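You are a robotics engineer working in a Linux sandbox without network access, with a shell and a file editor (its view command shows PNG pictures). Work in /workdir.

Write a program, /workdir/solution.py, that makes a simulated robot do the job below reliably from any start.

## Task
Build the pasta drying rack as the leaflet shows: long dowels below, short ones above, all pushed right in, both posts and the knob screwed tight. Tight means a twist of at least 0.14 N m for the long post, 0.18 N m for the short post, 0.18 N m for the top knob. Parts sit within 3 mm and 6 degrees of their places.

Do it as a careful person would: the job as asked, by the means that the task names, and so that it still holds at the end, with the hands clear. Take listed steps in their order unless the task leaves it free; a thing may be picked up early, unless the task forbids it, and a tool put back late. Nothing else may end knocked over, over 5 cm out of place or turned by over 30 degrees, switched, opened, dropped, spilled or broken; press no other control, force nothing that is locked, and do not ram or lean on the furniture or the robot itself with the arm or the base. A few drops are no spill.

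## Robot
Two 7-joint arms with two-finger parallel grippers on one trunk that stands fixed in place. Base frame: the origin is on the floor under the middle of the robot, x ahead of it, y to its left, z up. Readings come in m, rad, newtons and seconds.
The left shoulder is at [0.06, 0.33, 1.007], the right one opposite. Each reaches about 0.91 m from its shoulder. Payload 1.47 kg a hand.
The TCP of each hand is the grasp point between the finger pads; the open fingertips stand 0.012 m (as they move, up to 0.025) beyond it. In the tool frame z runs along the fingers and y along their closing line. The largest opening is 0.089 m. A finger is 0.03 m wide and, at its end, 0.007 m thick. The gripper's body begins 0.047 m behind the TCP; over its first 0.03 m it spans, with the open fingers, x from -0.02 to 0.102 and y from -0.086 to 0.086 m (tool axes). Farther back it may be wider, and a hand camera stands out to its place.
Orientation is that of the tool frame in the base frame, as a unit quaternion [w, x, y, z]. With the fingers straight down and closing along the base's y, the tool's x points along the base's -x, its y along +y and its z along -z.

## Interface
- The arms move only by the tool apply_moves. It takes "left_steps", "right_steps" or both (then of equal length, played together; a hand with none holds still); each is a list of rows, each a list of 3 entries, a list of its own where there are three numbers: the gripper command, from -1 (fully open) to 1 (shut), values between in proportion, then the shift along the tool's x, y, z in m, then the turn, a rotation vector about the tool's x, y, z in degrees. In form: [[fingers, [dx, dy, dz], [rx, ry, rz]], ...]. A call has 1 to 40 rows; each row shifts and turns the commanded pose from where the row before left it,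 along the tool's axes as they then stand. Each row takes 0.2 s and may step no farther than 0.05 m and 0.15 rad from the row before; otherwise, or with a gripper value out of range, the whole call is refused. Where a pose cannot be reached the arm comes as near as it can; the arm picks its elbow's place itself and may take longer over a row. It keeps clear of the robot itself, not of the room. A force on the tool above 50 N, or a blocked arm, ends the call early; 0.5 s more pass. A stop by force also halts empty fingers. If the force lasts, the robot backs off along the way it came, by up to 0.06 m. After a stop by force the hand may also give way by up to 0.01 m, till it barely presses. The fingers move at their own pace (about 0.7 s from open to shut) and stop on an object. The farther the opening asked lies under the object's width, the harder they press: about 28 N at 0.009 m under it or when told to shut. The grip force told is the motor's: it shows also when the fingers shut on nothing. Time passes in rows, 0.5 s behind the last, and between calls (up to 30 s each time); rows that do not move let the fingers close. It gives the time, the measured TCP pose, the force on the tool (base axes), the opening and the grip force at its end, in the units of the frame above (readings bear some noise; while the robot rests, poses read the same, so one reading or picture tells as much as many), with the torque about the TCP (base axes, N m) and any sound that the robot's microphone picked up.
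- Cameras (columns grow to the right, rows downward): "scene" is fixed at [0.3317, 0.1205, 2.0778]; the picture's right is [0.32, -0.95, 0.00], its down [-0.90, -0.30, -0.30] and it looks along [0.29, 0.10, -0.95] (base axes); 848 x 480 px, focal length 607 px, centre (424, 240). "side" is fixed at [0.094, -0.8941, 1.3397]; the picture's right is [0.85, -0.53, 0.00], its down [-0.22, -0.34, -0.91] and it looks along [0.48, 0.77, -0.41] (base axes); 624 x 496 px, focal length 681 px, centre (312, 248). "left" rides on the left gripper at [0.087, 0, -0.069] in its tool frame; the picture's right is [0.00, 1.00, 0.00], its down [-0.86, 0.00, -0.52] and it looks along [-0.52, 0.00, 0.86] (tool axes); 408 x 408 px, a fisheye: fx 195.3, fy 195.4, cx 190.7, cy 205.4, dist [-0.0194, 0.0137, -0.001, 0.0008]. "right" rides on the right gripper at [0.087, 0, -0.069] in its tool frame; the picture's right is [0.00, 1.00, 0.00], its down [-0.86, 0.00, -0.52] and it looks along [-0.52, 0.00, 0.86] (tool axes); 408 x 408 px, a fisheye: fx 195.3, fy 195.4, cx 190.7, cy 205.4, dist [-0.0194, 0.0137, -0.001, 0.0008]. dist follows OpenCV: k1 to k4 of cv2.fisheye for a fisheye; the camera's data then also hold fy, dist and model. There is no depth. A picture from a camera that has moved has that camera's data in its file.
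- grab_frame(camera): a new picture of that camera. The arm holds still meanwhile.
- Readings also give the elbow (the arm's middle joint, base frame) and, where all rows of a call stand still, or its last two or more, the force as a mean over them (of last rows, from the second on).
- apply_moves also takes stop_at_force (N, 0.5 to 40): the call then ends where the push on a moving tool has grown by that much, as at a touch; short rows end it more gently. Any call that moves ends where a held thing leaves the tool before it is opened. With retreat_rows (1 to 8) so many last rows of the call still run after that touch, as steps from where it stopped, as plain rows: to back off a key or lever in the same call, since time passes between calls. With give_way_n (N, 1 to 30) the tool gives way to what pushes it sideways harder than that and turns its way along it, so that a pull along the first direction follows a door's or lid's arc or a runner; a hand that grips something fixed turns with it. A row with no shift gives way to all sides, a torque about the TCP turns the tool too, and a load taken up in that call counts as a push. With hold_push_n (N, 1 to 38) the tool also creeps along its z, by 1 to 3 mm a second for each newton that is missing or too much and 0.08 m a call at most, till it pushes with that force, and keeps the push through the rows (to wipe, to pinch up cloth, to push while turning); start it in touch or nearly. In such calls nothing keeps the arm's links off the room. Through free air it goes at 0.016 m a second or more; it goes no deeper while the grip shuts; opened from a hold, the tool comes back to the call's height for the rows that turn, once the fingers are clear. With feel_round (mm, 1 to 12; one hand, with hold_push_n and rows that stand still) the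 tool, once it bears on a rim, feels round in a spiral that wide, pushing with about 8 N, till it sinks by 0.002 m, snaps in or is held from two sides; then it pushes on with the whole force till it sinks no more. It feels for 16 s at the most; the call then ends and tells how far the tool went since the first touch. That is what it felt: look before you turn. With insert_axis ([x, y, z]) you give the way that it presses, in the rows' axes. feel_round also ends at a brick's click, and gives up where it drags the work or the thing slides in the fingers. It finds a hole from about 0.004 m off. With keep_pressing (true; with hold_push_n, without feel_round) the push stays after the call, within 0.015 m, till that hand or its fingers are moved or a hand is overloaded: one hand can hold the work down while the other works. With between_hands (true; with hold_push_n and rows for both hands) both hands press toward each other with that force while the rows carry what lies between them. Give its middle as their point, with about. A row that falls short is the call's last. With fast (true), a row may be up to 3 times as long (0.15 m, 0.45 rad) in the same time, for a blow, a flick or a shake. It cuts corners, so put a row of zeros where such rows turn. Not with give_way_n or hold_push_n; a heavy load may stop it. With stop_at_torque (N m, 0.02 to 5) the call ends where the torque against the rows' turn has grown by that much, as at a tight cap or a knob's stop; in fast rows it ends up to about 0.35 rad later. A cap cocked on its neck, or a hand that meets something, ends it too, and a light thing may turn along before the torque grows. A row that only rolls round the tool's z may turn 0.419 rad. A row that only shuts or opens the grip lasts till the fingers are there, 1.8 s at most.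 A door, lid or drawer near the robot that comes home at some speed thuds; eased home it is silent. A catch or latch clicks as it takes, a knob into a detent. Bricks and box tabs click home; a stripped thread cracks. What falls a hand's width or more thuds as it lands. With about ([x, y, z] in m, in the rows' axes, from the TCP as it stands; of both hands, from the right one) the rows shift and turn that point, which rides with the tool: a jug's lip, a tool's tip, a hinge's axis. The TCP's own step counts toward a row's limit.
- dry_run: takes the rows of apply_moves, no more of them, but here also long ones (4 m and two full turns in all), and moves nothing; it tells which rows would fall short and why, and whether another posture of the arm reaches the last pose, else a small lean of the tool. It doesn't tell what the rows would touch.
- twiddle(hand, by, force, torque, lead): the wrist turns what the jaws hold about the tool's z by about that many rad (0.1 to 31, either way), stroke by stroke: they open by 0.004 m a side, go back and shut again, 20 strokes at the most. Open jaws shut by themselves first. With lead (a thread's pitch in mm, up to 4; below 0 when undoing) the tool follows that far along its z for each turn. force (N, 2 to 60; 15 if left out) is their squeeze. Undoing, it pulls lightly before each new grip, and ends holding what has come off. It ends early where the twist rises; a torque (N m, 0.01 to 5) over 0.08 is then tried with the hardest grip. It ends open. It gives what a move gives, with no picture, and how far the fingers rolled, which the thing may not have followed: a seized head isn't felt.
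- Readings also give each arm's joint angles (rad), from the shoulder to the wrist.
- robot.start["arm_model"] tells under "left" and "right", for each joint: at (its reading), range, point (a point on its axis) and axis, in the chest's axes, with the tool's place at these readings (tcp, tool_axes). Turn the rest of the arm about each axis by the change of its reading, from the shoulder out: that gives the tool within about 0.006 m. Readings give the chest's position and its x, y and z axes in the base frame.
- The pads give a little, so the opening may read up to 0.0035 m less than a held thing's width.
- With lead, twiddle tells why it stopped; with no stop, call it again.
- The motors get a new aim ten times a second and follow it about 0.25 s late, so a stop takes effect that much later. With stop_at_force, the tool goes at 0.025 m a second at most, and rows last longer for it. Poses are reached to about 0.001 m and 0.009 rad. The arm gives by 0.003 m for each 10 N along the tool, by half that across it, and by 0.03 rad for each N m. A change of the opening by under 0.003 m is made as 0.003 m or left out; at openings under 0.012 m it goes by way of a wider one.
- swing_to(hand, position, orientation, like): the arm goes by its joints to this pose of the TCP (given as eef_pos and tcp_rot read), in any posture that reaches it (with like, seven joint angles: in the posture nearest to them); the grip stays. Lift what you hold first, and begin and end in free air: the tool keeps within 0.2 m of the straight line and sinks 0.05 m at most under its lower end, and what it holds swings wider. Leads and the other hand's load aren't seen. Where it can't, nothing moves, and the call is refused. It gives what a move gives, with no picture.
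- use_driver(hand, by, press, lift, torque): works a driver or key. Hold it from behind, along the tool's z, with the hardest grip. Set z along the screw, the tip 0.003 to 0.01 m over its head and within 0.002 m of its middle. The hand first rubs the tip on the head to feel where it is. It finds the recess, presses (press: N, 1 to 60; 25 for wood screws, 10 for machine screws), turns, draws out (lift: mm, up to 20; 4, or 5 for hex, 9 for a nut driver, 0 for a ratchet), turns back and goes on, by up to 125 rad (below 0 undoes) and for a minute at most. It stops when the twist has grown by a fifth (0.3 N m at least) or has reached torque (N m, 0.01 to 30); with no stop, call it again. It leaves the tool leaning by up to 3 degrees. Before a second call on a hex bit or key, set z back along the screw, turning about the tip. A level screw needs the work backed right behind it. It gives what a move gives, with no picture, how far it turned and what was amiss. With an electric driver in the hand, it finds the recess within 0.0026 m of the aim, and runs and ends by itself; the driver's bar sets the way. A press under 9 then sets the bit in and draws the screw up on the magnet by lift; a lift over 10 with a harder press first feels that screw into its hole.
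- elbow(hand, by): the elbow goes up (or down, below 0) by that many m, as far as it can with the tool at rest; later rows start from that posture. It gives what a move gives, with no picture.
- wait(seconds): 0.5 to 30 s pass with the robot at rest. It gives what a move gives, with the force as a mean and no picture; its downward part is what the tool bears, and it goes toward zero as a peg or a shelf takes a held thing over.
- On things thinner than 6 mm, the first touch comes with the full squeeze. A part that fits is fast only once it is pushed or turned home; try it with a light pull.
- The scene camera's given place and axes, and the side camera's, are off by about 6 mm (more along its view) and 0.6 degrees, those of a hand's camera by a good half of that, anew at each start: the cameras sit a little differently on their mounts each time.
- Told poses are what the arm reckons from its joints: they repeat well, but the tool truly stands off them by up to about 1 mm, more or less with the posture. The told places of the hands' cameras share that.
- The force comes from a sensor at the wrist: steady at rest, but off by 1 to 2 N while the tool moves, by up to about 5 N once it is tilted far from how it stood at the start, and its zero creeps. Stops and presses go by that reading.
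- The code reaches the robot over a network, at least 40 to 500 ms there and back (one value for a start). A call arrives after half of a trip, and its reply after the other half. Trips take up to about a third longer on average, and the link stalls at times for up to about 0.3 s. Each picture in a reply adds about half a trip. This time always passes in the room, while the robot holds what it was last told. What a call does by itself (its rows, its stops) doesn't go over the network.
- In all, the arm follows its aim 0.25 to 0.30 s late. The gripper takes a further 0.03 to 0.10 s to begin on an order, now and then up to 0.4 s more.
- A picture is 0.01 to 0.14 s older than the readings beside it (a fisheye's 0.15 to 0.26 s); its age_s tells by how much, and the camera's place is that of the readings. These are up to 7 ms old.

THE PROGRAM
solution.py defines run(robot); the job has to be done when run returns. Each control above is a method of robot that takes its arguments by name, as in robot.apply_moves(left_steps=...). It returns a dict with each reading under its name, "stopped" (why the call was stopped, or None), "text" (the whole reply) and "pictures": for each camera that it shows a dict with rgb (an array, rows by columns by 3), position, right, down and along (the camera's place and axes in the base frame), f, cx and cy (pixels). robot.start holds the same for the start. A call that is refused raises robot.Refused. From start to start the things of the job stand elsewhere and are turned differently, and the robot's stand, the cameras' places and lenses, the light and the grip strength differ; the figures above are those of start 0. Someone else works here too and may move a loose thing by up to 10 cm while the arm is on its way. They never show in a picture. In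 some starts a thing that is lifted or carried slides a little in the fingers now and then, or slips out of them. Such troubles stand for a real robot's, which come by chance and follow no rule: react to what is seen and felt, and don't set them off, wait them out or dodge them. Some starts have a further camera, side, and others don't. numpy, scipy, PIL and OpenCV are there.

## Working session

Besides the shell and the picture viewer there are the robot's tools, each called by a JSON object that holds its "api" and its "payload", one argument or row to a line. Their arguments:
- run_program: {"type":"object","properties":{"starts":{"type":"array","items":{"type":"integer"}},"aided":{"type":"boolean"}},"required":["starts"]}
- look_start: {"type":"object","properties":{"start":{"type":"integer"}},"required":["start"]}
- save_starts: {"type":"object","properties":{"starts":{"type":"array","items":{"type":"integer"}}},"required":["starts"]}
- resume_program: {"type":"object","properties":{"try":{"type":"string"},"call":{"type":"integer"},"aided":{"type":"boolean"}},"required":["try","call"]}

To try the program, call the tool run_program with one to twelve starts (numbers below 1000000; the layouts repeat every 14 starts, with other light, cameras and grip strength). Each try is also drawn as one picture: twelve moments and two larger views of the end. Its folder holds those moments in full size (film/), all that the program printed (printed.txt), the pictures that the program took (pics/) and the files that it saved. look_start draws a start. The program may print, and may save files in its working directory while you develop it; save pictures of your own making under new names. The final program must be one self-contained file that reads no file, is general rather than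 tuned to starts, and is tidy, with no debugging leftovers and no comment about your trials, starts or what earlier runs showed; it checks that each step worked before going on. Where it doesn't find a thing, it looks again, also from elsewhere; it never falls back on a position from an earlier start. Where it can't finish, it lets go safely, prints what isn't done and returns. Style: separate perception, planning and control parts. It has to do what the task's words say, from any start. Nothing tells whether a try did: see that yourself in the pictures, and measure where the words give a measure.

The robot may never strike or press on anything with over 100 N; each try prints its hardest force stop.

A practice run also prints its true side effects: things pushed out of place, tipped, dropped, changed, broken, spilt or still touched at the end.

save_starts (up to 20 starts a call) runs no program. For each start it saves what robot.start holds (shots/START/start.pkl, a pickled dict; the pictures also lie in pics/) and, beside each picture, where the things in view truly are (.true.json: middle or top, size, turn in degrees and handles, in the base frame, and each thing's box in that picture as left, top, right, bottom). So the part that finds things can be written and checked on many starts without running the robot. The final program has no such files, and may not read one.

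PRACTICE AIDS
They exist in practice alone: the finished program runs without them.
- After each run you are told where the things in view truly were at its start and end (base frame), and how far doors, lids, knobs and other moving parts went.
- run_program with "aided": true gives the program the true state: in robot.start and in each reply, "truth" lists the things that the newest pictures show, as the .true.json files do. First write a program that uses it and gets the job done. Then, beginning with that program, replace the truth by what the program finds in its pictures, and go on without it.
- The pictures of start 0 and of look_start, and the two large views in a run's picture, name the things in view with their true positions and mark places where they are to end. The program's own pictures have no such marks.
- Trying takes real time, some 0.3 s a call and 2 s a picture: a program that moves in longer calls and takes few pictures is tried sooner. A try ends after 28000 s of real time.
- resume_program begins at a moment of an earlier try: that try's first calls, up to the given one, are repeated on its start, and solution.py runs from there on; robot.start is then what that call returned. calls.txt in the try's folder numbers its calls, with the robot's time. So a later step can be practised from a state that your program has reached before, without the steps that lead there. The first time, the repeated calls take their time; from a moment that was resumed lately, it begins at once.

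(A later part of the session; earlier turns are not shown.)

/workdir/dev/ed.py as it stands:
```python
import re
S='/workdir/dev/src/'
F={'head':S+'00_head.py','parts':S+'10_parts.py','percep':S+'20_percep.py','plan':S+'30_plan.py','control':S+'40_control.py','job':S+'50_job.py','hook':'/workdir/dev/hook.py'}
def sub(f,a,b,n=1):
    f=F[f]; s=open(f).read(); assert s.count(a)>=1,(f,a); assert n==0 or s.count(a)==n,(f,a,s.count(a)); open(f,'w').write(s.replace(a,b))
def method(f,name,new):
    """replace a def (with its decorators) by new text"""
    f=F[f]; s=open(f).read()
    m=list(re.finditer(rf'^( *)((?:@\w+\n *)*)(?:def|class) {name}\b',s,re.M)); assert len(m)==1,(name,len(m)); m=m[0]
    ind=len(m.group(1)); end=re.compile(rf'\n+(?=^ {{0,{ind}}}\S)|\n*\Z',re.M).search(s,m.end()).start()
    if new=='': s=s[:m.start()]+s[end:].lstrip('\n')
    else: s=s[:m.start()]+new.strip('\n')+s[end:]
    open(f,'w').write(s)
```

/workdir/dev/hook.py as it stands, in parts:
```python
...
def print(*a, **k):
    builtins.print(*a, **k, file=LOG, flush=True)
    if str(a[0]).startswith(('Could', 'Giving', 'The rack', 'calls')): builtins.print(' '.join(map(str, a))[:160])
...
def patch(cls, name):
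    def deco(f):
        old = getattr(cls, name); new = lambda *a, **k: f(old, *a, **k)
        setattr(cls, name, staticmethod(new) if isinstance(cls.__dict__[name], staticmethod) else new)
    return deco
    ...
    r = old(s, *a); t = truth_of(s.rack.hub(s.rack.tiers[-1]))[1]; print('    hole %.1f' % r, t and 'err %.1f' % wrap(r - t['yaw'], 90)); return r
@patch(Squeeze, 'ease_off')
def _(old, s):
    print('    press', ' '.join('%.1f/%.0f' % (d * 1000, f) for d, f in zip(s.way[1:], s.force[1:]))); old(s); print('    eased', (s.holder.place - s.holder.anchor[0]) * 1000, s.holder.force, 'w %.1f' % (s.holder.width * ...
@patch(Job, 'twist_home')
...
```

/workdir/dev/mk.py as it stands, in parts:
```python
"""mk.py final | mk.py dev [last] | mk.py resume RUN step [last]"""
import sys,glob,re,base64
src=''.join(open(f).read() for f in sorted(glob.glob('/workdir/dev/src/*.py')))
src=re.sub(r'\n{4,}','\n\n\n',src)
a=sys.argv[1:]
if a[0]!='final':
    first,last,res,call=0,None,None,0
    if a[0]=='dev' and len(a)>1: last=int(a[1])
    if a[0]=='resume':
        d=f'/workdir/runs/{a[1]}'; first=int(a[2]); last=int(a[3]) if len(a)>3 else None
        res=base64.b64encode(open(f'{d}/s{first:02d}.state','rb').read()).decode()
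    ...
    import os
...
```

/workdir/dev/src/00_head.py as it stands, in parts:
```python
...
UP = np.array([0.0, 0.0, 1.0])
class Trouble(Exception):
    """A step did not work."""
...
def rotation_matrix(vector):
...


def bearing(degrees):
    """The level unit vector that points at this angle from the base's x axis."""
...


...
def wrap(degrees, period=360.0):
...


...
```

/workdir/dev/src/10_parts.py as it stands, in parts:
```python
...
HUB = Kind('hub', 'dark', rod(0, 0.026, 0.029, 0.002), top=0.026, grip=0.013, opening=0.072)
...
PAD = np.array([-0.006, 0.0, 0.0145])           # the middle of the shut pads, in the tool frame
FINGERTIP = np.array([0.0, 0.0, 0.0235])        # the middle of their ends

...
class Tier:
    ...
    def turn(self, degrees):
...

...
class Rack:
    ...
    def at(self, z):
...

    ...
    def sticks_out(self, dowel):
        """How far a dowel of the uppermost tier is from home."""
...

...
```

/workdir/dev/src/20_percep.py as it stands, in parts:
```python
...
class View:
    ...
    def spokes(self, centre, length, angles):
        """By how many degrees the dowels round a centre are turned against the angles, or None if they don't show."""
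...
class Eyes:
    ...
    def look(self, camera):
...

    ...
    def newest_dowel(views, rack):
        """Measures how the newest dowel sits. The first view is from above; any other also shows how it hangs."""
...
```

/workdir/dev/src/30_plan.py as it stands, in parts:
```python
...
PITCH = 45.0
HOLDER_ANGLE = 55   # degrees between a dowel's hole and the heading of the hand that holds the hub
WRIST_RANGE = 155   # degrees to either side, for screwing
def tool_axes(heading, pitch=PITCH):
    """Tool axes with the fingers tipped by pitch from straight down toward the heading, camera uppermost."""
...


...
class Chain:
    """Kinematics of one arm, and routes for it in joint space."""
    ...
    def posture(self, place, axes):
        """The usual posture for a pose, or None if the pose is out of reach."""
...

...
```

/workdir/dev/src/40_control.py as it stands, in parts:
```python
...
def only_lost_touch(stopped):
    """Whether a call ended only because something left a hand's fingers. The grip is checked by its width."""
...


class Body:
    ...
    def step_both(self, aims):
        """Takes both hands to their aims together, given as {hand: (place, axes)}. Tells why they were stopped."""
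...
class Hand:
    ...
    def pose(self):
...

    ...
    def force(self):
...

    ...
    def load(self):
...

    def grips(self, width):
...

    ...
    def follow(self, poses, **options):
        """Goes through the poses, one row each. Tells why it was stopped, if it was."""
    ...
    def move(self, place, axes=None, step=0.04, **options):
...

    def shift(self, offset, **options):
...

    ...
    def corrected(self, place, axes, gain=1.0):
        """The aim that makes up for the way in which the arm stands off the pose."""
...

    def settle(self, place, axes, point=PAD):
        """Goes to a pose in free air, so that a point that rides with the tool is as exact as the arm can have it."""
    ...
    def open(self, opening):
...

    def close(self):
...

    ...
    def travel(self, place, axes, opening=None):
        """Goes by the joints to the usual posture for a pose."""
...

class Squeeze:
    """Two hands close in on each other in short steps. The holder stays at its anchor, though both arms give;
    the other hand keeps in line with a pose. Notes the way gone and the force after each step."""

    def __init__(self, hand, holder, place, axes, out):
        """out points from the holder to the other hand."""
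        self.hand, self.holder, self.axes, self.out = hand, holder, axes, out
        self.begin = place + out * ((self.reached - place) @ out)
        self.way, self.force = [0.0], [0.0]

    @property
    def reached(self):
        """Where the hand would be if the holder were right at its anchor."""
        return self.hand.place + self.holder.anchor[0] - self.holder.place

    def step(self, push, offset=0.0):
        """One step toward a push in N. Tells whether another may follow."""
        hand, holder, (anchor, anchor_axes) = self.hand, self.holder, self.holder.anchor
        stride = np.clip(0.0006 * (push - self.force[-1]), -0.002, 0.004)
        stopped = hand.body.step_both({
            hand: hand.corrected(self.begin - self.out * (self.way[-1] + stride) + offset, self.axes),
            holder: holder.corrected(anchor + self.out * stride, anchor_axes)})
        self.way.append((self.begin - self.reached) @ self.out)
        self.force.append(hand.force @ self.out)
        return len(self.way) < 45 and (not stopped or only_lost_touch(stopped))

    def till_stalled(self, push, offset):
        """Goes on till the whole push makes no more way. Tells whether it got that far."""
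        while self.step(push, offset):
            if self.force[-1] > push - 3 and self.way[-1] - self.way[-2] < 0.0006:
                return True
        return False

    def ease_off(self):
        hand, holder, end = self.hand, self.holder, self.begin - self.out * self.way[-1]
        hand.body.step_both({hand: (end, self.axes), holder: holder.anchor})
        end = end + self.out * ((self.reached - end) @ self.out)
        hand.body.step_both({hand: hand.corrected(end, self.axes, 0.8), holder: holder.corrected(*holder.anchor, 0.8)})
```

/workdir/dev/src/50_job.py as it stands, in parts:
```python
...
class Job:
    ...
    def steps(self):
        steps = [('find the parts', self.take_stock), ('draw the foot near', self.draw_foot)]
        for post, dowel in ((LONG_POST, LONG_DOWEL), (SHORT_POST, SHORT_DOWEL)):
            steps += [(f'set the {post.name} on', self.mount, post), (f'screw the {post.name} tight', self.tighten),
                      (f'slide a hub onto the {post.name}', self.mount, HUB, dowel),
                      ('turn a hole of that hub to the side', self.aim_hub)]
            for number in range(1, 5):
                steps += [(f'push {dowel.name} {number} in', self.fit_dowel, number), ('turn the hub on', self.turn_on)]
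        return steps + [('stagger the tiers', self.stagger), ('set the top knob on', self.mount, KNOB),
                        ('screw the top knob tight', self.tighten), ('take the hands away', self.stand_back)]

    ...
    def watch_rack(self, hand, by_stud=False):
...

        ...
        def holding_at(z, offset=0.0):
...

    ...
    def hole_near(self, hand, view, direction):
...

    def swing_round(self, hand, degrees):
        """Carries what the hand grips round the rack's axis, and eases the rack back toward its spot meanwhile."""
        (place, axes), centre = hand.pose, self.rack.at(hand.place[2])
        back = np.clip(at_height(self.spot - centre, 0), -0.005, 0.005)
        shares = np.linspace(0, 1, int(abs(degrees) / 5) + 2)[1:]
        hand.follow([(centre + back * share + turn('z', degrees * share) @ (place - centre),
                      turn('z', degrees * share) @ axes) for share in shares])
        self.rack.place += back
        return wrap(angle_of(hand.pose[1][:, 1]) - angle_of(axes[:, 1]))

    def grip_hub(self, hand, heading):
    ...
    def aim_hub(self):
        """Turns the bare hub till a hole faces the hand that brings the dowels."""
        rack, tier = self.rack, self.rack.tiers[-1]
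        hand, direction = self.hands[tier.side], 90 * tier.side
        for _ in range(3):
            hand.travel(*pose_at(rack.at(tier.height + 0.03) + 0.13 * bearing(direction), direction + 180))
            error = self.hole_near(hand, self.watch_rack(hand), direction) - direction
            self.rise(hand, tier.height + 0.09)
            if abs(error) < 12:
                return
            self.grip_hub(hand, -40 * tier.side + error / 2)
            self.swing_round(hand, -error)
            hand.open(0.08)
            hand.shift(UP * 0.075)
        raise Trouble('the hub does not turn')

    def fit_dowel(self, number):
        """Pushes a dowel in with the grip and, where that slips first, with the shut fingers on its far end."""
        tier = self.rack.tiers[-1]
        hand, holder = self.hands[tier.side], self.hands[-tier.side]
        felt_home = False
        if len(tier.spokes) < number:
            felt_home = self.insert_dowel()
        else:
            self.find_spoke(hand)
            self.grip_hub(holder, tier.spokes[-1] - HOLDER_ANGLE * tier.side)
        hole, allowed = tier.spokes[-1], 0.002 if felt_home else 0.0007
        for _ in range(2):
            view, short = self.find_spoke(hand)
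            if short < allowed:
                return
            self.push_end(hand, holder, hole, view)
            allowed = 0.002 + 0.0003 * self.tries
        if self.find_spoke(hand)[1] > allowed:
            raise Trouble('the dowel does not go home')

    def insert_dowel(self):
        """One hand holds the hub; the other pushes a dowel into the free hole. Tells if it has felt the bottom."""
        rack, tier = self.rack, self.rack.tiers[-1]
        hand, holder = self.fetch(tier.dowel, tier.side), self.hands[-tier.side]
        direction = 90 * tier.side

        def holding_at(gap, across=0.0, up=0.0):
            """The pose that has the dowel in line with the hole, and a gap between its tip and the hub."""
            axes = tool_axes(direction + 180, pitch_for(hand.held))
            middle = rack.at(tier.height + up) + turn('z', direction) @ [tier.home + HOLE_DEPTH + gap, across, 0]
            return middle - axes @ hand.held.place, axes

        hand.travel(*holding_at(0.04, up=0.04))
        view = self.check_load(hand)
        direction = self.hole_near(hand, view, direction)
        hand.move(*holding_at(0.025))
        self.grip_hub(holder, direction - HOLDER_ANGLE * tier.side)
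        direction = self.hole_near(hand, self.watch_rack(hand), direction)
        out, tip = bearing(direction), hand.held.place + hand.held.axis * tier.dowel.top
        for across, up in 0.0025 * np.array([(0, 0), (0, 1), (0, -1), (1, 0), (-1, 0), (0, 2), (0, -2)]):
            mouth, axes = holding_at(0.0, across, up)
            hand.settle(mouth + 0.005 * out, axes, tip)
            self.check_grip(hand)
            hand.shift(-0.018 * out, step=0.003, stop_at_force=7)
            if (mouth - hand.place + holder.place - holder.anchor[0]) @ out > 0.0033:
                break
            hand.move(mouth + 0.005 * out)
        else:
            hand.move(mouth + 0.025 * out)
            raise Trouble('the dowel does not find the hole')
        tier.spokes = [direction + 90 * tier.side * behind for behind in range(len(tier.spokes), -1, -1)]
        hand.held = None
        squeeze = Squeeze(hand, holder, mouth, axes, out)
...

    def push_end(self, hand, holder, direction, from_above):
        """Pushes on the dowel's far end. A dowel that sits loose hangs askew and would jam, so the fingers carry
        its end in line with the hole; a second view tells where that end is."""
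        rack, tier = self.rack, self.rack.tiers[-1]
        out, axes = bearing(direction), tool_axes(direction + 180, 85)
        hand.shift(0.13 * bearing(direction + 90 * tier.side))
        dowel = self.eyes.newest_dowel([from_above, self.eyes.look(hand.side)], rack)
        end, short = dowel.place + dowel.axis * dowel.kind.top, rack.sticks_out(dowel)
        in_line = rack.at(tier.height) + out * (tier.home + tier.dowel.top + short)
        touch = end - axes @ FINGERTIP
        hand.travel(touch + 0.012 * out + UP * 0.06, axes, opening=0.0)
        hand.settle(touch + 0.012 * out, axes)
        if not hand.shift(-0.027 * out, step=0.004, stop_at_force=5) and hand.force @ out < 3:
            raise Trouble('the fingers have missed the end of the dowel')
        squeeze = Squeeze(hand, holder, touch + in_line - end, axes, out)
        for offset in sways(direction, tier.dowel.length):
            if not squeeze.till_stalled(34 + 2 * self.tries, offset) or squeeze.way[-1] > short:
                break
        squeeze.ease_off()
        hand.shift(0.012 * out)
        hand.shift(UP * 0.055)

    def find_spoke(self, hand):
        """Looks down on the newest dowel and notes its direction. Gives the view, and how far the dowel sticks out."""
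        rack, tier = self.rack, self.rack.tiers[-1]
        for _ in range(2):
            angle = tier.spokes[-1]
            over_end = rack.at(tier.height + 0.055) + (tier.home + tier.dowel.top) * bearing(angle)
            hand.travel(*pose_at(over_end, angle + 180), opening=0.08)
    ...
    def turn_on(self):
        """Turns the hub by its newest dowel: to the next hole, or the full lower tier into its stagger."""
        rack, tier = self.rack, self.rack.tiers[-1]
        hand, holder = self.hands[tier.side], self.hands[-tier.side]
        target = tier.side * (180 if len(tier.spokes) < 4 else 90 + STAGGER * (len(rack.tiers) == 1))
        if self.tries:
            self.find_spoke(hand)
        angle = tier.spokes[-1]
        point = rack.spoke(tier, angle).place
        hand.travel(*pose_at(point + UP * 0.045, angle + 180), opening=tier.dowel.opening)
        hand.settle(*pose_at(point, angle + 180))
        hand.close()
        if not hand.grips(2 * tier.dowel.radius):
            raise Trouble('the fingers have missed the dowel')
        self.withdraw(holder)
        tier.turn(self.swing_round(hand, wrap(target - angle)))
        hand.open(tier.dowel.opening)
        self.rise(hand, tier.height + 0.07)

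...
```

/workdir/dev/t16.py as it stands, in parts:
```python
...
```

View /workdir/view/m.png

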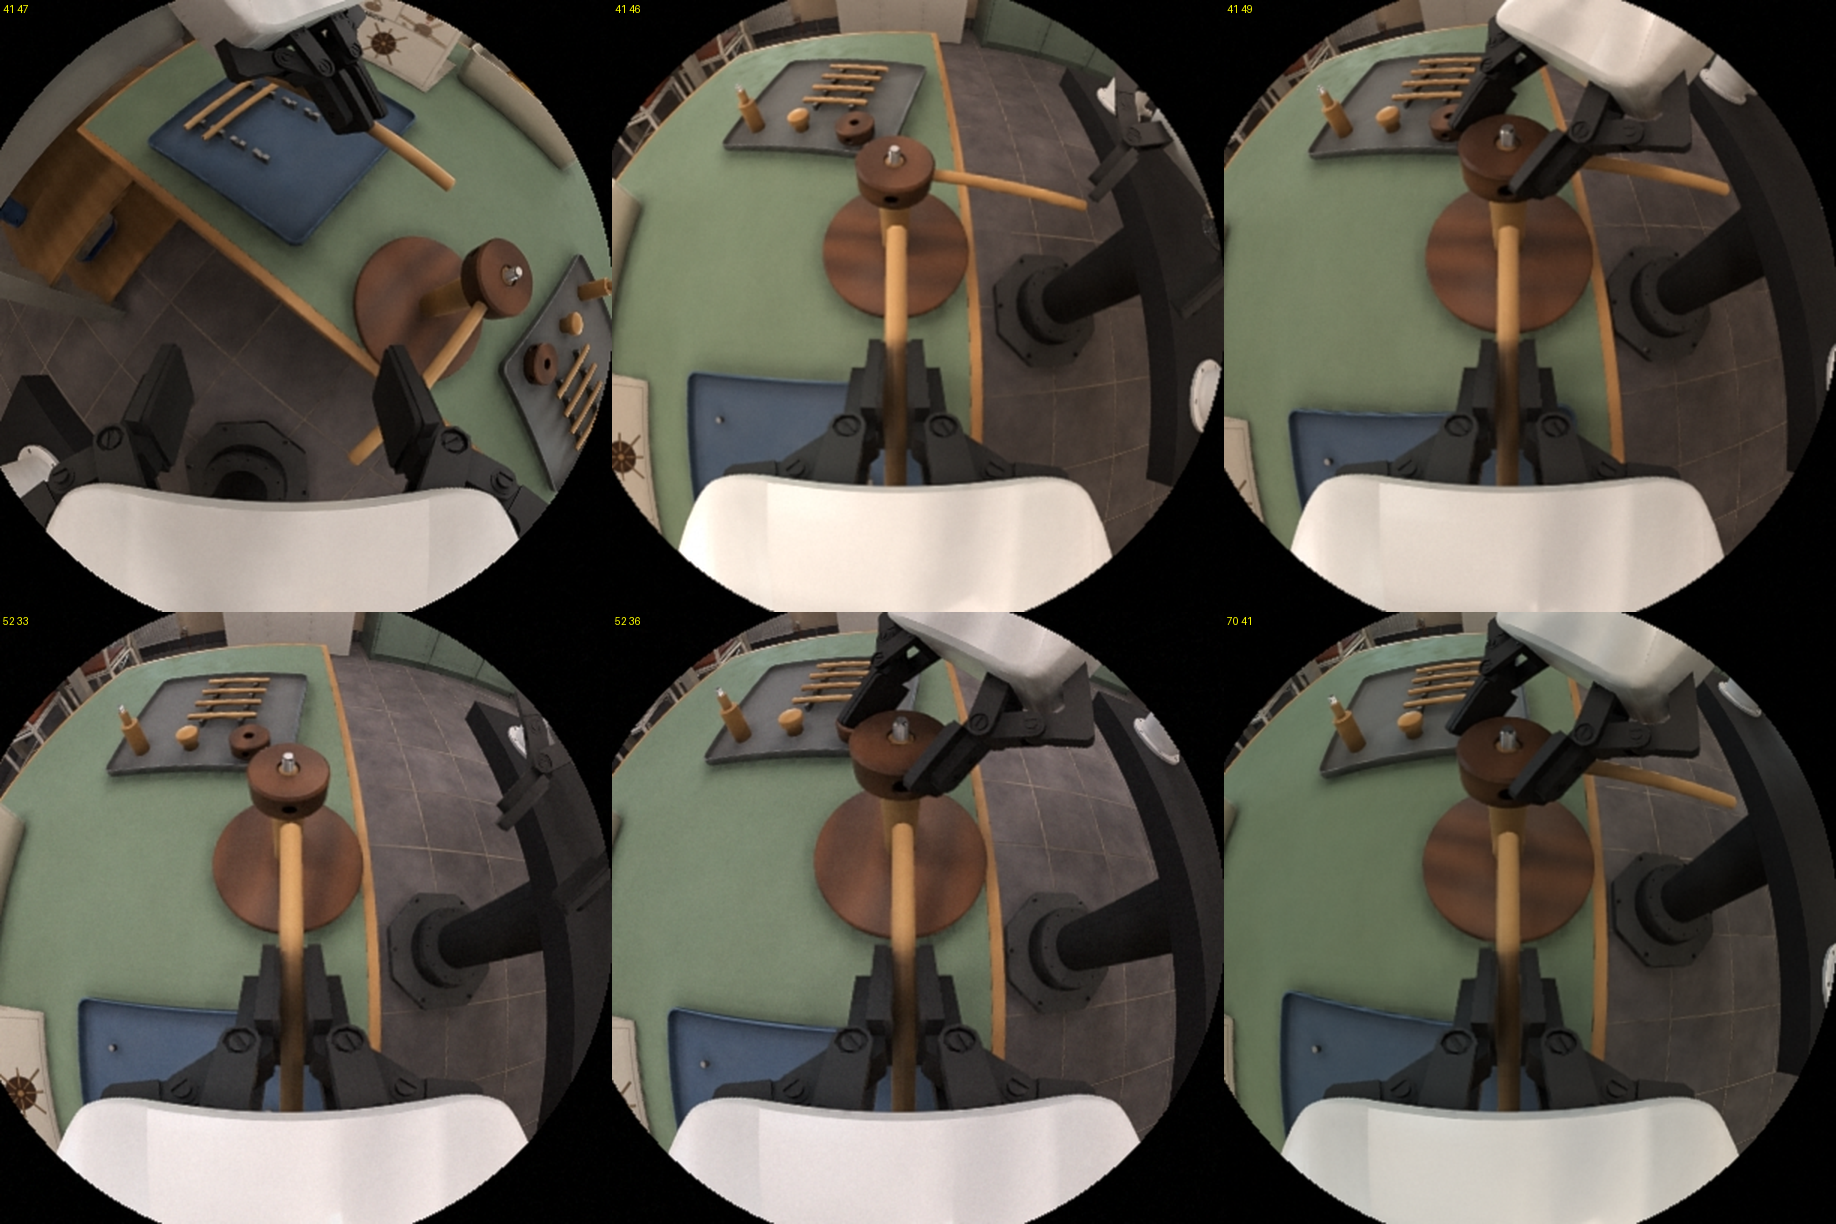

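```bash
cd /workdir; cat > dev/t25.py <<'E'
exec(open('/workdir/dev/t16.py').read())
for s in (33,52):
    st=pickle.load(open(f'/workdir/shots/{s}/start.pkl','rb'))
    for side,z,R in ((1,.88,.1655),(-1,.968,.1255),(-1,.88,.1655),(1,.968,.1255)):
        ch=Chain(st,'left' if side>0 else 'right')
        print('start',s,'side',side,'z',z, 'shoulder',(ch.shoulder*1000).round())
        for y in (-.02,.09,.2):
            row=''
            for pitch in (75,82,90):
                row+=f'  p{pitch} '
                for d in range(70,131,10):
                    out=bearing(d*side); axes=tool_axes(d*side+180,pitch)
                    ok=all(ch.posture(np.array([.6,y,z])+out*(R+e),axes) is not None for e in (-.05,0.045))
                    row+='#' if ok else '.'
            print('  y',y,row)
    break
E
time python dev/t25.py; grep -c blocked runs/04[01]_start*/log.txt
```

```text
start 33 side 1 z 0.88 shoulder [  60.  330. 1007.]
  y -0.02   p75 #######  p82 #######  p90 ######.
  y 0.09   p75 .######  p82 .######  p90 .######
  y 0.2   p75 .######  p82 .######  p90 ..#####
start 33 side -1 z 0.968 shoulder [  60. -330. 1007.]
  y -0.02   p75 #######  p82 #######  p90 #######
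  y 0.09   p75 #######  p82 #######  p90 #######
  y 0.2   p75 #######  p82 #######  p90 ######.
start 33 side -1 z 0.88 shoulder [  60. -330. 1007.]
  y -0.02   p75 #######  p82 #######  p90 .######
  y 0.09   p75 #######  p82 #######  p90 ######.
  y 0.2   p75 ######.  p82 ######.  p90 #####..
start 33 side 1 z 0.968 shoulder [  60.  330. 1007.]
  y -0.02   p75 #######  p82 #######  p90 #######
  y 0.09   p75 #######  p82 #######  p90 #######
  y 0.2   p75 .######  p82 .######  p90 .######
runs/040_start1/log.txt:0
runs/041_start18/log.txt:0
runs/041_start3/log.txt:0
runs/041_start33/log.txt:2
runs/041_start41/log.txt:0
runs/041_start52/log.txt:2
runs/041_start70/log.txt:0
real	0m6.647s
user	0m6.783s
sys	0m0.048s
```

```bash
cd /workdir; grep -h blocked runs/041_start*/log.txt | cut -c1-150; python - <<'E'
exec(open('/workdir/dev/ed.py').read())
sub('parts',"FINGERTIP = np.array([0.0, 0.0, 0.0235])        # the middle of their ends","PALM = np.array([-0.004, 0.0, -0.047])          # where the end of a dowel that lies along the fingers meets the body")
sub('plan',"HOLDER_ANGLE = 55 ","FACING = 96         # degrees to the side of its hand, at which a dowel goes in\nPALM_PITCH = 82     # of the hand that pushes on a dowel's end\nHOLDER_ANGLE = 55 ")
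method('plan','sways','''
def sways(direction):
    """Ways to lean a dowel that jams in its hole: none at first, then further and further to all sides."""
    pivots = (bearing(direction - 90), bearing(direction + 90), UP, -UP)
    return [np.eye(3)] + [rotation_matrix(np.radians(degrees) * pivot) for degrees in (1.5, 3.0) for pivot in pivots]


def swung(pose, centre, rotation):
    """A pose, turned about a point."""
    return centre + rotation @ (pose[0] - centre), rotation @ pose[1]
''')
method('control','Squeeze','''
class Squeeze:
    """Two hands close in on each other in short steps. The holder stays at its anchor, though both arms give;
    the other hand keeps in line with a pose. Notes the way gone and the force after each step."""
    STEADY = 26     # N, above which the holder only holds still

    def __init__(self, hand, holder, place, axes, out):
        """out points from the holder to the other hand."""
        self.hand, self.holder, self.axes, self.out = hand, holder, axes, out
        self.begin = place + out * ((self.reached - place) @ out)
        self.way, self.force = [0.0], [0.0]

    @property
    def yielded(self):
        return self.holder.place - self.holder.anchor[0]

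    @property
    def reached(self):
        """Where the hand would be if the holder were right at its anchor."""
        return self.hand.place - self.yielded

    def step(self, push, lean=np.eye(3)):
        """One step toward a push in N, leaning about the holder's pads. Tells whether another may follow."""
        hand, holder, (anchor, anchor_axes) = self.hand, self.holder, self.holder.anchor
        stride = np.clip(0.0006 * (push - self.force[-1]), -0.002, 0.004)
        place, axes = swung((self.begin - self.out * (self.way[-1] + stride), self.axes), anchor + anchor_axes @ PAD, lean)
        if self.force[-1] < self.STEADY:
            aims = {hand: hand.corrected(place, axes), holder: holder.corrected(anchor + self.out * stride, anchor_axes)}
        else:
            aims = {hand: hand.corrected(place + self.yielded - self.out * stride, axes)}
        stopped = hand.body.step_both(aims)
        self.way.append((self.begin - self.reached) @ self.out)
        self.force.append(hand.force @ self.out)
        return len(self.way) < 45 and (not stopped or only_lost_touch(stopped))

    def till_stalled(self, push, lean, farthest):
        """Goes on till the whole push makes no more way. Tells whether it ended so."""
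        while self.step(push, lean) and self.way[-1] < farthest:
            if self.force[-1] > push - 3 and self.way[-1] - self.way[-2] < 0.0006:
                return True
        return False

    def ease_off(self):
        hand, holder, end = self.hand, self.holder, self.begin - self.out * self.way[-1]
        hand.body.step_both({hand: (end, self.axes), holder: holder.anchor})
        end = end + self.out * ((self.reached - end) @ self.out)
        hand.body.step_both({hand: hand.corrected(end, self.axes, 0.8), holder: holder.corrected(*holder.anchor, 0.8)})
''')
method('job','push_end','''
    def push_end(self, hand, holder, direction, from_above):
        """Takes the dowel lengthwise between the fingers and pushes on its end with the palm. A dowel that sits loose
        hangs askew and would jam, so it is first lifted in line with the hole; a second view tells how it hangs."""
        rack, tier = self.rack, self.rack.tiers[-1]
        out, axes = bearing(direction), tool_axes(direction + 180, PALM_PITCH)
        hand.shift(0.13 * bearing(direction + 90 * tier.side))
        dowel = self.eyes.newest_dowel([from_above, self.eyes.look(hand.side)], rack)
        hole, short = rack.at(tier.height) + out * (HUB.radius - 0.005), rack.sticks_out(dowel)
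        in_line = rack.at(tier.height) + out * (tier.home + tier.dowel.top + short) - axes @ PALM
        sag = rotation_matrix(np.arcsin(dowel.axis[2]) * bearing(direction - 90))
        hanging = swung((in_line + 0.012 * out, axes), hole, sag)
        hand.travel(hanging[0] + UP * 0.06, hanging[1], opening=tier.dowel.opening + 0.012)
        hand.settle(*hanging)
        if not hand.shift(-0.027 * out, step=0.004, stop_at_force=5) and hand.force @ out < 3:
            raise Trouble('the palm has missed the end of the dowel')
        hand.close()
        if not hand.grips(2 * tier.dowel.radius):
            raise Trouble('the fingers have missed the dowel')
        squeeze = Squeeze(hand, holder, in_line, axes, out)
        for lean in sways(direction):
            if not squeeze.till_stalled(34 + 2 * self.tries, lean, short + 0.004) or squeeze.way[-1] > short:
                break
        squeeze.ease_off()
        hand.open(tier.dowel.opening)
        hand.shift(0.012 * out)
        hand.shift(UP * 0.055)
''')
sub('job',"hand, direction = self.hands[tier.side], 90 * tier.side\n        for _ in range(3):","hand, direction = self.hands[tier.side], FACING * tier.side\n        for _ in range(3):")
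sub('job',"if abs(error) < 12:","if abs(error) < 9:")
sub('job',"        direction = 90 * tier.side\n\n        def holding_at(gap","        direction = FACING * tier.side\n\n        def holding_at(gap")
sub('job',"""        hand.move(*holding_at(0.025))
        self.grip_hub(holder, direction - HOLDER_ANGLE * tier.side)
        direction = self.hole_near(hand, self.watch_rack(hand), direction)
""","""        hand.move(*holding_at(0.025))
        direction = self.hole_near(hand, self.watch_rack(hand), direction)
        self.grip_hub(holder, direction - HOLDER_ANGLE * tier.side)
        self.watch_rack(hand)
""")
sub('job',"target = tier.side * (180 if len","target = tier.side * (FACING + 90 if len")
sub('job',"""        hand.follow([(centre + back * share + turn('z', degrees * share) @ (place - centre),
                      turn('z', degrees * share) @ axes) for share in shares])
""","""        hand.follow([swung((place + back * share, axes), centre + back * share, turn('z', degrees * share))
                     for share in shares])
""")
sub('job',"if (mouth - hand.place + holder.place - holder.anchor[0]) @ out > 0.0033:","if (mouth - hand.place + holder.place - holder.anchor[0]) @ out > 0.0033:")
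sub('hook',"""@patch(Squeeze, 'ease_off')
def _(old, s):
    print('    press',""","""@patch(Squeeze, 'step')
def _(old, s, *a):
    r = old(s, *a)
    if s.force[-1] > 20: s.note = 'lag %.0f %.0f tq %s yield %s' % (np.linalg.norm(s.hand.aim[0] - s.hand.place) * 1000, np.linalg.norm(s.holder.aim[0] - s.holder.place) * 1000, s.hand.force, s.yielded * 1000)
    return r
@patch(Squeeze, 'ease_off')
def _(old, s):
    print('    press', getattr(s, 'note', ''),""")
E
python dev/mk.py dev 14
```

```text
   ! apply_moves 514.0 ['stops so far: 1', 'stopped in row 1 (right hand): the arm was blocked; the commanded pose is now the measured one']
   ! apply_moves 576.8 ['stops so far: 2', 'stopped in row 1 (right hand): the arm was blocked; the commanded pose is now the measured one']
   ! apply_moves 959.3 ['stops so far: 1', 'stopped in row 1 (right hand): the arm was blocked; the commanded pose is now the measured one']
   ! apply_moves 1029.0 ['stops so far: 2', 'stopped in row 1 (right hand): the arm was blocked; the commanded pose is now the measured one']
```

{"api": "run_program", "payload": {
  "starts": [70,41,52],
  "aided": true
}}

```text
start 70: the program ran to its end; ended at 904 s after 536 calls; force stops 0; side effects: none; picture: runs/043_start70/film.png
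truly, at the start (base frame, m): drying rack foot middle [0.687, 0.19, 0.757], turned 170.0 degrees; hub middle [0.599, 0.401, 0.758], turned -92.0 degrees; long dowel middle [0.661, 0.464, 0.761], turned -92.0 degrees; long dowel middle [0.663, 0.504, 0.761], turned -92.0 degrees; long dowel middle [0.664, 0.544, 0.761], turned -92.0 degrees; long dowel middle [0.666, 0.584, 0.761], turned -92.0 degrees; hub middle [0.644, -0.01, 0.758], turned -84.0 degrees; short dowel middle [0.71, -0.069, 0.761], turned -84.0 degrees; short dowel middle [0.714, -0.108, 0.761], turned -84.0 degrees; short dowel middle [0.718, -0.148, 0.761], turned -84.0 degrees; short dowel middle [0.722, -0.188, 0.761], turned -84.0 degrees; long post middle [0.784, 0.4, 0.816], turned -92.0 degrees; short post middle [0.829, 0.003, 0.795], turned -84.0 degrees; top knob middle [0.739, -0.005, 0.763], turned -84.0 degrees
truly, at the end (base frame, m): drying rack foot middle [0.602, 0.189, 0.757], turned 171.0 degrees; hub middle [0.602, 0.189, 0.88], turned 141.0 degrees; long dowel middle [0.656, 0.258, 0.878], turned 142.0 degrees; long dowel middle [0.669, 0.132, 0.88], turned 50.0 degrees; long dowel middle [0.548, 0.119, 0.882], turned -38.0 degrees; long dowel middle [0.535, 0.246, 0.881], turned -131.0 degrees; hub middle [0.644, -0.01, 0.758], turned -84.0 degrees; short dowel middle [0.71, -0.069, 0.761], turned -84.0 degrees; short dowel middle [0.714, -0.108, 0.761], turned -84.0 degrees; short dowel middle [0.718, -0.148, 0.761], turned -84.0 degrees; short dowel middle [0.722, -0.188, 0.761], turned -84.0 degrees; long post middle [0.602, 0.189, 0.834], turned -139.0 degrees; short post middle [0.829, 0.003, 0.795], turned -84.0 degrees; top knob middle [0.739, -0.005, 0.763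], turned -84.0 degrees; blue rack tray middle [0.687, 0.485, 0.749], turned -92.0 degrees
The rack is built.
calls 536 t 903.3

start 41: the program ran to its end; ended at 922 s after 659 calls; force stops 0; side effects: none; picture: runs/043_start41/film.png
truly, at the start (base frame, m): drying rack foot middle [0.733, 0.12, 0.757], turned 166.0 degrees; hub middle [0.615, 0.309, 0.758], turned -89.0 degrees; long dowel middle [0.674, 0.375, 0.761], turned -89.0 degrees; long dowel middle [0.674, 0.415, 0.761], turned -89.0 degrees; long dowel middle [0.673, 0.455, 0.761], turned -89.0 degrees; long dowel middle [0.673, 0.495, 0.761], turned -89.0 degrees; hub middle [0.657, -0.091, 0.758], turned -104.0 degrees; short dowel middle [0.699, -0.169, 0.761], turned -104.0 degrees; short dowel middle [0.689, -0.208, 0.761], turned -104.0 degrees; short dowel middle [0.68, -0.246, 0.761], turned -104.0 degrees; short dowel middle [0.67, -0.285, 0.761], turned -104.0 degrees; long post middle [0.8, 0.316, 0.816], turned -89.0 degrees; short post middle [0.835, -0.141, 0.795], turned -104.0 degrees; top knob middle [0.748, -0.119, 0.763], turned -104.0 degrees; juice glass middle [0.6, 0.9, 0.945], turned -90.0 degrees
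truly, at the end (base frame, m): drying rack foot middle [0.6, 0.114, 0.757], turned 168.0 degrees; hub middle [0.6, 0.114, 0.88], turned 137.0 degrees; long dowel middle [0.659, 0.179, 0.88], turned 137.0 degrees; long dowel middle [0.665, 0.055, 0.879], turned 48.0 degrees; long dowel middle [0.539, 0.05, 0.882], turned -44.0 degrees; long dowel middle [0.536, 0.175, 0.883], turned -133.0 degrees; hub middle [0.657, -0.091, 0.758], turned -104.0 degrees; short dowel middle [0.699, -0.169, 0.761], turned -104.0 degrees; short dowel middle [0.689, -0.208, 0.761], turned -104.0 degrees; short dowel middle [0.68, -0.246, 0.761], turned -104.0 degrees; short dowel middle [0.67, -0.285, 0.761], turned -104.0 degrees; long post middle [0.6, 0.114, 0.834], turned -126.0 degrees; short post middle [0.835, -0.141, 0.795], turned -104.0 degrees; top knob middle [0.748, -0.119, 0.763], turned -104.0 degrees; blue rack tray middle [0.698, 0.397, 0.749], turned -89.0 degrees
truly, parts that move: white pizza box left side turns from 90 (shut) to 0 (open) degrees: 0 at the start, 0 to 0 on the way, 0 at the end; white pizza box left front ear turns from 90 (shut) to 0 (open) degrees: -0 at the start, -0 to -0 on the way, -0 at the end; white pizza box left back ear turns from 90 (shut) to 0 (open) degrees: 0 at the start, 0 to 0 on the way, 0 at the end
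Could not push long dowel 4 in: the dowel does not go home.
The rack is built.
calls 659 t 921.9

start 52: the program ran to its end; ended at 844 s after 587 calls; force stops 0; side effects: none; picture: runs/043_start52/film.png
truly, at the start (base frame, m): drying rack foot middle [0.698, -0.01, 0.757], turned -99.0 degrees; hub middle [0.61, 0.205, 0.758], turned -90.0 degrees; long dowel middle [0.67, 0.27, 0.761], turned -90.0 degrees; long dowel middle [0.67, 0.31, 0.761], turned -90.0 degrees; long dowel middle [0.67, 0.35, 0.761], turned -90.0 degrees; long dowel middle [0.67, 0.39, 0.761], turned -90.0 degrees; hub middle [0.651, -0.197, 0.758], turned -98.0 degrees; short dowel middle [0.702, -0.269, 0.761], turned -98.0 degrees; short dowel middle [0.696, -0.309, 0.761], turned -98.0 degrees; short dowel middle [0.691, -0.348, 0.761], turned -98.0 degrees; short dowel middle [0.686, -0.388, 0.761], turned -98.0 degrees; long post middle [0.795, 0.21, 0.816], turned -90.0 degrees; short post middle [0.834, -0.226, 0.795], turned -98.0 degrees; top knob middle [0.744, -0.214, 0.763], turned -98.0 degrees; blue rack tray middle [0.695, 0.295, 0.749], turned -90.0 degrees
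truly, at the end (base frame, m): drying rack foot middle [0.602, -0.013, 0.757], turned -94.0 degrees; hub middle [0.602, -0.013, 0.88], turned 138.0 degrees; long dowel middle [0.66, 0.054, 0.878], turned 139.0 degrees; long dowel middle [0.668, -0.071, 0.878], turned 48.0 degrees; long dowel middle [0.542, -0.077, 0.88], turned -43.0 degrees; long dowel middle [0.537, 0.048, 0.879], turned -134.0 degrees; hub middle [0.651, -0.197, 0.758], turned -98.0 degrees; short dowel middle [0.702, -0.269, 0.761], turned -98.0 degrees; short dowel middle [0.696, -0.309, 0.761], turned -98.0 degrees; short dowel middle [0.691, -0.348, 0.761], turned -98.0 degrees; short dowel middle [0.686, -0.388, 0.761], turned -98.0 degrees; long post middle [0.602, -0.013, 0.834], turned -116.0 degrees; short post middle [0.834, -0.226, 0.795], turned -98.0 degrees; top knob middle [0.744, -0.214, 0.763], turned -98.0 degrees; blue rack tray middle [0.695, 0.291, 0.749], turned -90.0 degrees
truly, parts that move: white pizza box left side turns from 90 (shut) to 0 (open) degrees: 0 at the start, 0 to 0 on the way, 0 at the end; white pizza box left front ear turns from 90 (shut) to 0 (open) degrees: -0 at the start, -0 to -0 on the way, -0 at the end; white pizza box left back ear turns from 90 (shut) to 0 (open) degrees: 0 at the start, 0 to 0 on the way, 0 at the end
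The rack is built.
calls 587 t 843.5
```

```bash
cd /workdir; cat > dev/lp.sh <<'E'
# lp.sh RUN START : only the pushes
grep -E '^== .*push|press|eased|OUT|Could|!|hole|guarded' /workdir/runs/$1_start$2/log.txt | sed 's/  */ /g; s/\[ /[/g; s/ \]/]/g; s/ call .*//; s/guarded //; s/short by//; s/long /L/; s/short /S/' | awk '/^==/{printf "\n%s |", $0; next} {printf "%s;", $0}' | cut -c1-${3:-1800}; echo
E
for s in 70 41 52; do sh dev/lp.sh 043 $s; done
```

```text
 l stop  [0.4 0.2 12.2] F [-0.4 -0.7 0.7]; l stop  [-0.2 0.2 9.5] F [-0.4 0.3 -0.2]; l stop  [-0.2 -0.7 9.3] F [-0.4 -0.3 0.5];
== 5 turn a hole of that hub to the side | hole 85.4 err -0.6; hole 101.1 err 0.1;
== 6 push Ldowel 1 in | hole 101.3 err 0.3; hole 100.4 err -0.6; l end  [-0.7 4.4 0.3] F [-2.2 5.4 1.3]; press lag 21 23 tq [-3.6 23.3 0.3] yield [1.4 0.6 0.4] 0.4/9 1.6/11 7.2/11 12.1/13 11.9/19 12.1/24; eased [0.5 -0.2 0.2] [2.4 0.8 1.3] w 57.6; OUT -1.4 true 0.5 tilt 90 yaw -2;
== 8 push Ldowel 2 in | hole 93.7 err -0.3; hole 93.5 err -0.5; l stop  [-0.2 5.3 0.4] F [-0.6 1.2 -0.2]; press lag 17 24 tq [-2.7 20. 1.1] yield [2.1 2.3 -0.4] -0.0/6 0.2/10 0.3/15 0.6/20 0.6/24 3.0/26 8.3/26 19.3/20; eased [1.1 0.1 0.2] [3.4 2.9 0.] w 57.6; OUT 2.0 true 1.2 tilt 91 yaw -1; OUT 1.9 sag 1.0 true 1.2 tilt 91 yaw -1; l stop  [-0.7 14.4 0.2] F [0.5 1.4 0.1]; press lag 29 32 tq [-5.2 33.6 -0.8] yield [3.8 -1.5 0.6] 0.1/5 0.3/9 0.8/14 0.8/18 1.0/24 1.9/27 2.1/34; eased [0.9 -0.2 0.4] [2.5 3.8 -0.8] w 57.6; OUT 0.2 true 0.1 tilt 91 yaw -1;
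== 10 push Ldowel 3 in | hole 95.6 err -0.4; hole 96.2 err 0.2; l end  [-0.5 4.7 0.5] F [-1.9 6.1 1.1]; press lag 21 24 tq [-1.3 22.1 -0.1] yield [1.2 1.2 -0.3] 0.4/10 0.7/14 2.7/17 6.9/17 11.4/18 12.8/22; eased [0.6 -0.1 -0.1] [2.9 1.1 0.3] w 57.6; OUT -0.3 true 0.7 tilt 90 yaw 0;
== 12 push Ldowel 4 in | hole 94.4 err 0.4; hole 93.9 err -0.1; l end  [-0.3 4.2 0.2] F [-1.2 5.8 0.7]; press lag 21 21 tq [-2.9 24.5 0.2] yield [2.9 0.2 -0.4] 0.3/9 1.7/12 8.7/12 11.4/16 11.6/21 12.9/25; eased [0.8 -0.3 0.1] [4.4 1.4 0.2] w 58.0; OUT 0.4 true -0.7 tilt 90 yaw -3;

 l stop  [-0. -0. 12.2] F [-0.2 0.1 0.1]; l stop  [-0. -0. 10.] F [-0.9 0.1 0.6]; l end  [-0.1 -0.3 0.6] F [-1.9 4.3 2.5]; l end  [-0.3 -0.5 -0.4] F [0.4 -1.6 -3.3]; l stop  [-0.1 0. 10.3] F [-0.1 0.1 1.1];
== 5 turn a hole of that hub to the side | hole 96.4 err -0.6;
== 6 push Ldowel 1 in | hole 96.5 err -0.5; hole 96.8 err -0.2; l stop  [-0.7 5.4 0.7] F [-0.7 1.9 0.3]; press lag 22 32 tq [-6.3 27.4 0.9] yield [2.9 0.7 -0.2] 0.2/5 0.6/9 0.2/14 0.6/18 1.1/22 6.5/23 7.1/28; eased [2.6 -1.4 0.9] [5.6 2.6 -0.3] w 57.6; OUT 8.3 true 7.2 tilt 91 yaw -4; OUT 8.1 sag 0.8 true 7.2 tilt 91 yaw -4; l stop  [-1. 13.7 -0.5] F [0.5 0.9 -0.7]; press lag 27 40 tq [-11.5 33.4 -2.2] yield [2.9 -4.4 0.9] 0.1/6 0.1/10 0.2/14 0.3/18 0.6/23 0.6/27 1.2/34 1.3/33 2.0/34 2.2/34 3.6/32 5.9/32 6.6/34 6.7/33 7.0/34 7.3/33 7.7/36 7.7/33 7.5/35; eased [0.5 -0.7 0.6] [-3.2 0. 0.1] w 57.6; OUT 0.5 true -0.3 tilt 90 yaw 0;
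== 8 push Ldowel 2 in | l end  [-0.3 0.1 -0.1] F [-1.7 4.3 1.7]; hole 92.1 err -0.9; hole 92.4 err -0.6; l end  [-0.2 4.8 0.] F [-1.4 6.3 0.1]; press lag 22 23 tq [-1.8 25. 0.4] yield [1.9 0.4 -0.3] 0.2/11 0.5/15 1.9/18 6.5/18 11.3/20 11.7/25; eased [0.8 -0.3 0.2] [2.9 0.1 -0.1] w 57.6; OUT -0.2 true 0.1 tilt 90 yaw -2;
== 10 push Ldowel 3 in | l end  [0.5 0.5 -0.2] F [-2.2 4.1 2.]; hole 94.0 err -0.0; hole 93.5 err -0.5; l stop  [0.1 10.5 0.7] F [-1.2 -0.2 0.7]; l end  [-0.5 3.3 -0.2] F [-0.9 5. 0.3]; press lag 25 30 tq [-2.3 28.7 1.3] yield [1.8 1.4 -0.5] 0.4/9 0.1/14 0.2/18 0.9/23 7.0/21 10.0/24 12.6/26 15.1/29; eased [1.2 0.2 0.] [2. 1.9 0.9] w 57.6; OUT -0.5 true 0.2 tilt 88 yaw -1;
== 12 push Ldowel 4 in | l end  [0.4 -0.6 0.5] F [-1.3 4.7 1.5]; hole 95.0 err 0.0; hole 95.2 err 0.2; l stop  [-0.2 5.5 0.5] F [-0.8 1.6 -0.9]; press lag 24 24 tq [-1.2 27.7 -0.1] yield [1.4 0.5 0.5] 0.1/6 0.4/11 0.4/15 0.5/20 0.9/25 1.6/28; eased [0. 0. 0.3] [0.1 1.4 2.1] w 57.6; OUT 9.5 true 10.4 tilt 91 yaw 0; OUT 9.7 sag 1.3 true 10.3 tilt 91 yaw 0; l stop  [-1.4 15.7 -0.8] F [0.3 0.7 -0.4]; press lag 27 45 tq [-16.1 31.8 -6.7] yield [16.8 -12.4 1.2] 0.0/4 0.3/9 0.3/15 -0.0/19 0.4/23 3.1/28 3.5/35 3.7/32 4.4/35 4.8/33 6.5/33 7.4/28 9.1/34 9.7/33 9.4/30 9.9/33; eased [0.5 -0.5 2.3] [2.1 -2.3 3.] w 57.6; OUT 2.6 true 2.3 tilt 91 yaw -1; OUT 2.4 sag 1.0 true 2.3 tilt 91 yaw -1; l stop  [-0.9 15.1 -0.3] F [-0.5 0.1 -0.2]; press lag 28 38 tq [-10.6 33.2 -1.6] yield [3.4 -1.9 -2.5] -0.4/5 -0.2/8 0.1/13 0.1/18 2.7/21 2.9/24 3.5/29 4.1/34; eased [1.3 -1.7 0.9] [3.3 1.9 -1.5] w 57.2; OUT 4.0 true 1.2 tilt 91 yaw 0;Could not push Ldowel 4 in: the dowel does not go home.;
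== 12 push Ldowel 4 in | OUT 0.1 true 1.2 tilt 91 yaw 0; OUT 1.1 true 0.2 tilt 91 yaw 0; OUT 0.7 sag 2.8 true 0.6 tilt 91 yaw 0; l stop  [-6. 15.4 -0.7] F [-0.7 1.1 -0.2]; press lag 25 36 tq [-17.3 31.7 1.3] yield [5.3 -2.1 2.2] -0.4/5 -0.3/9 -0.2/14 -0.1/19 0.1/23 0.4/27 1.8/34 1.8/36; eased [-0.1 -0.4 0.4] [0.4 0.5 1.6] w 57.6; OUT -1.3 true 0.2 tilt 88 yaw -1;

 r stop  [0.1 0.9 12.2] F [0. -0.1 0.1]; l stop  [-1. 0.3 9.9] F [-0.4 0.1 1.3]; l stop  [0.3 0.4 9.4] F [0. 0.2 0.5];
== 5 turn a hole of that hub to the side | hole 120.9 err -2.1; hole 98.9 err -0.1;
== 6 push Ldowel 1 in | hole 98.5 err -0.5; hole 99.1 err 0.1; l stop  [0.2 4.7 -0.2] F [-0.6 1.5 -0.2]; press lag 20 27 tq [-4.5 25.1 1.8] yield [1. -0.1 0.1] 0.1/6 0.4/11 0.7/14 5.2/15 10.3/15 11.8/21 12.2/25; eased [0.6 -1. 0.4] [0.8 1.5 -0.1] w 57.6; OUT -0.6 true 0.1 tilt 91 yaw 0;
== 8 push Ldowel 2 in | hole 94.8 err -0.2; hole 94.4 err -0.6; l stop  [-0.3 5.2 0.2] F [-1.2 1.8 0.5]; press lag 24 31 tq [-4.4 27.6 0.4] yield [1.5 0.8 0.] 0.0/6 -0.1/9 0.2/15 0.3/20 2.0/21 7.2/21 12.1/23 13.2/28; eased [0.6 -0.3 0.5] [1.1 2.5 0.3] w 57.6; OUT -0.5 true 0.2 tilt 91 yaw -1;
== 10 push Ldowel 3 in | hole 95.5 err -0.5; hole 95.4 err -0.6; l stop  [0.2 5.2 0.6] F [-0.4 1.5 -0.1]; press lag 23 27 tq [-3.3 26.9 0.5] yield [1.5 0.1 -0.2] 0.5/5 0.7/11 0.8/16 0.8/20 1.0/25 1.0/27; eased [0.4 -1. 0.6] [-0.4 2.6 0.3] w 57.6; OUT 10.0 true 10.5 tilt 91 yaw 1; OUT 10.0 sag 1.0 true 10.5 tilt 91 yaw 1; l stop  [0.2 13.6 -0.5] F [-0.1 0.8 -0.6]; press lag 27 35 tq [-9.8 34.2 -1.6] yield [6.1 -3.7 2.6] 0.2/6 -0.0/10 0.2/14 0.2/19 0.5/23 1.6/27 8.6/29 8.8/34 9.0/33 9.3/35 12.4/30 12.8/35; eased [1.4 -1.1 1.2] [3.8 4.5 -0.9] w 57.9; OUT 1.0 true -0.2 tilt 91 yaw -2;
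== 12 push Ldowel 4 in | hole 94.4 err -0.6; hole 95.0 err 0.0; l stop  [0.5 5. 0.6] F [-0.2 1.8 0.2]; press lag 24 29 tq [-3.2 27.6 -0.5] yield [2.2 -0.2 0.4] -0.0/6 0.2/10 0.3/14 0.3/19 0.5/23 1.1/26 4.2/28; eased [1. -1.2 0.6] [0.1 2.6 2.9] w 57.6; OUT 7.2 true 9.4 tilt 91 yaw -1; OUT 7.2 sag 1.4 true 9.4 tilt 91 yaw -1; l stop  [-0.4 13.9 -0.5] F [0.3 1.4 -0.3]; press lag 26 40 tq [-13.5 32.4 -5.9] yield [7.4 -1.7 3.3] -0.5/5 -0.3/8 -0.3/12 -0.2/18 -0.1/22 -0.1/26 3.3/29 3.4/35 3.7/33 4.1/34 4.9/33 6.5/33 7.7/33 8.6/33 8.6/33; eased [1.9 -1.1 1.6] [4.1 5.1 -1.1] w 57.6; OUT 1.8 true 1.7 tilt 91 yaw -3;
```

```bash
cd /workdir; python - <<'E'
exec(open('/workdir/dev/ed.py').read())
sub('control',"""        if self.force[-1] < self.STEADY:
""","""        place = place + 0.0004 * (hand.force - self.out * (hand.force @ self.out))
        if self.force[-1] < self.STEADY:
""")
sub('control',"the other hand keeps in line with a pose. Notes","the other hand keeps in line with a pose, giving a little to the side. Notes")
sub('job',"""        for lean in sways(direction):
            if not squeeze.till_stalled(34 + 2 * self.tries, lean, short + 0.004) or squeeze.way[-1] > short:
                break
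""","""        for lean in sways(direction):
            if not squeeze.till_stalled(35 + 2 * self.tries, lean, short + 0.005) or squeeze.way[-1] > short + 0.0025:
                break
""")
method('job','fit_dowel','''
    def fit_dowel(self, number):
        """Pushes a dowel in with the grip and, where that slips first, with the palm on its far end."""
        tier = self.rack.tiers[-1]
        hand, holder = self.hands[tier.side], self.hands[-tier.side]
        felt_home = False
        if len(tier.spokes) < number:
            felt_home = self.insert_dowel()
        else:
            self.find_spoke(hand)
            error = wrap(tier.spokes[-1] - FACING * tier.side)
            self.grip_hub(holder, tier.spokes[-1] - HOLDER_ANGLE * tier.side)
            tier.turn(self.swing_round(holder, -error))
            holder.anchor = holder.pose
        hole = tier.spokes[-1]
        for allowed in (0.002 if felt_home else 0.0003, 0.0012):
            view, short = self.find_spoke(hand)
            if short < allowed:
                return
            self.push_end(hand, holder, hole, view)
        if self.find_spoke(hand)[1] > 0.002 + 0.0003 * self.tries:
            raise Trouble('the dowel does not go home')
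''')
sub('hook',"""    if s.force[-1] > 20: s.note = 'lag %.0f %.0f tq %s yield %s' % (np.linalg.norm(s.hand.aim[0] - s.hand.place) * 1000, np.linalg.norm(s.holder.aim[0] - s.holder.place) * 1000, s.hand.force, s.yielded * 1000)
""","""    if s.force[-1] > 20: s.note = 'F %s yield %s' % (np.round(s.hand.force).astype(int), np.round(s.yielded * 1000).astype(int))
""")
E
python dev/mk.py dev
```

```text
(no output)
```

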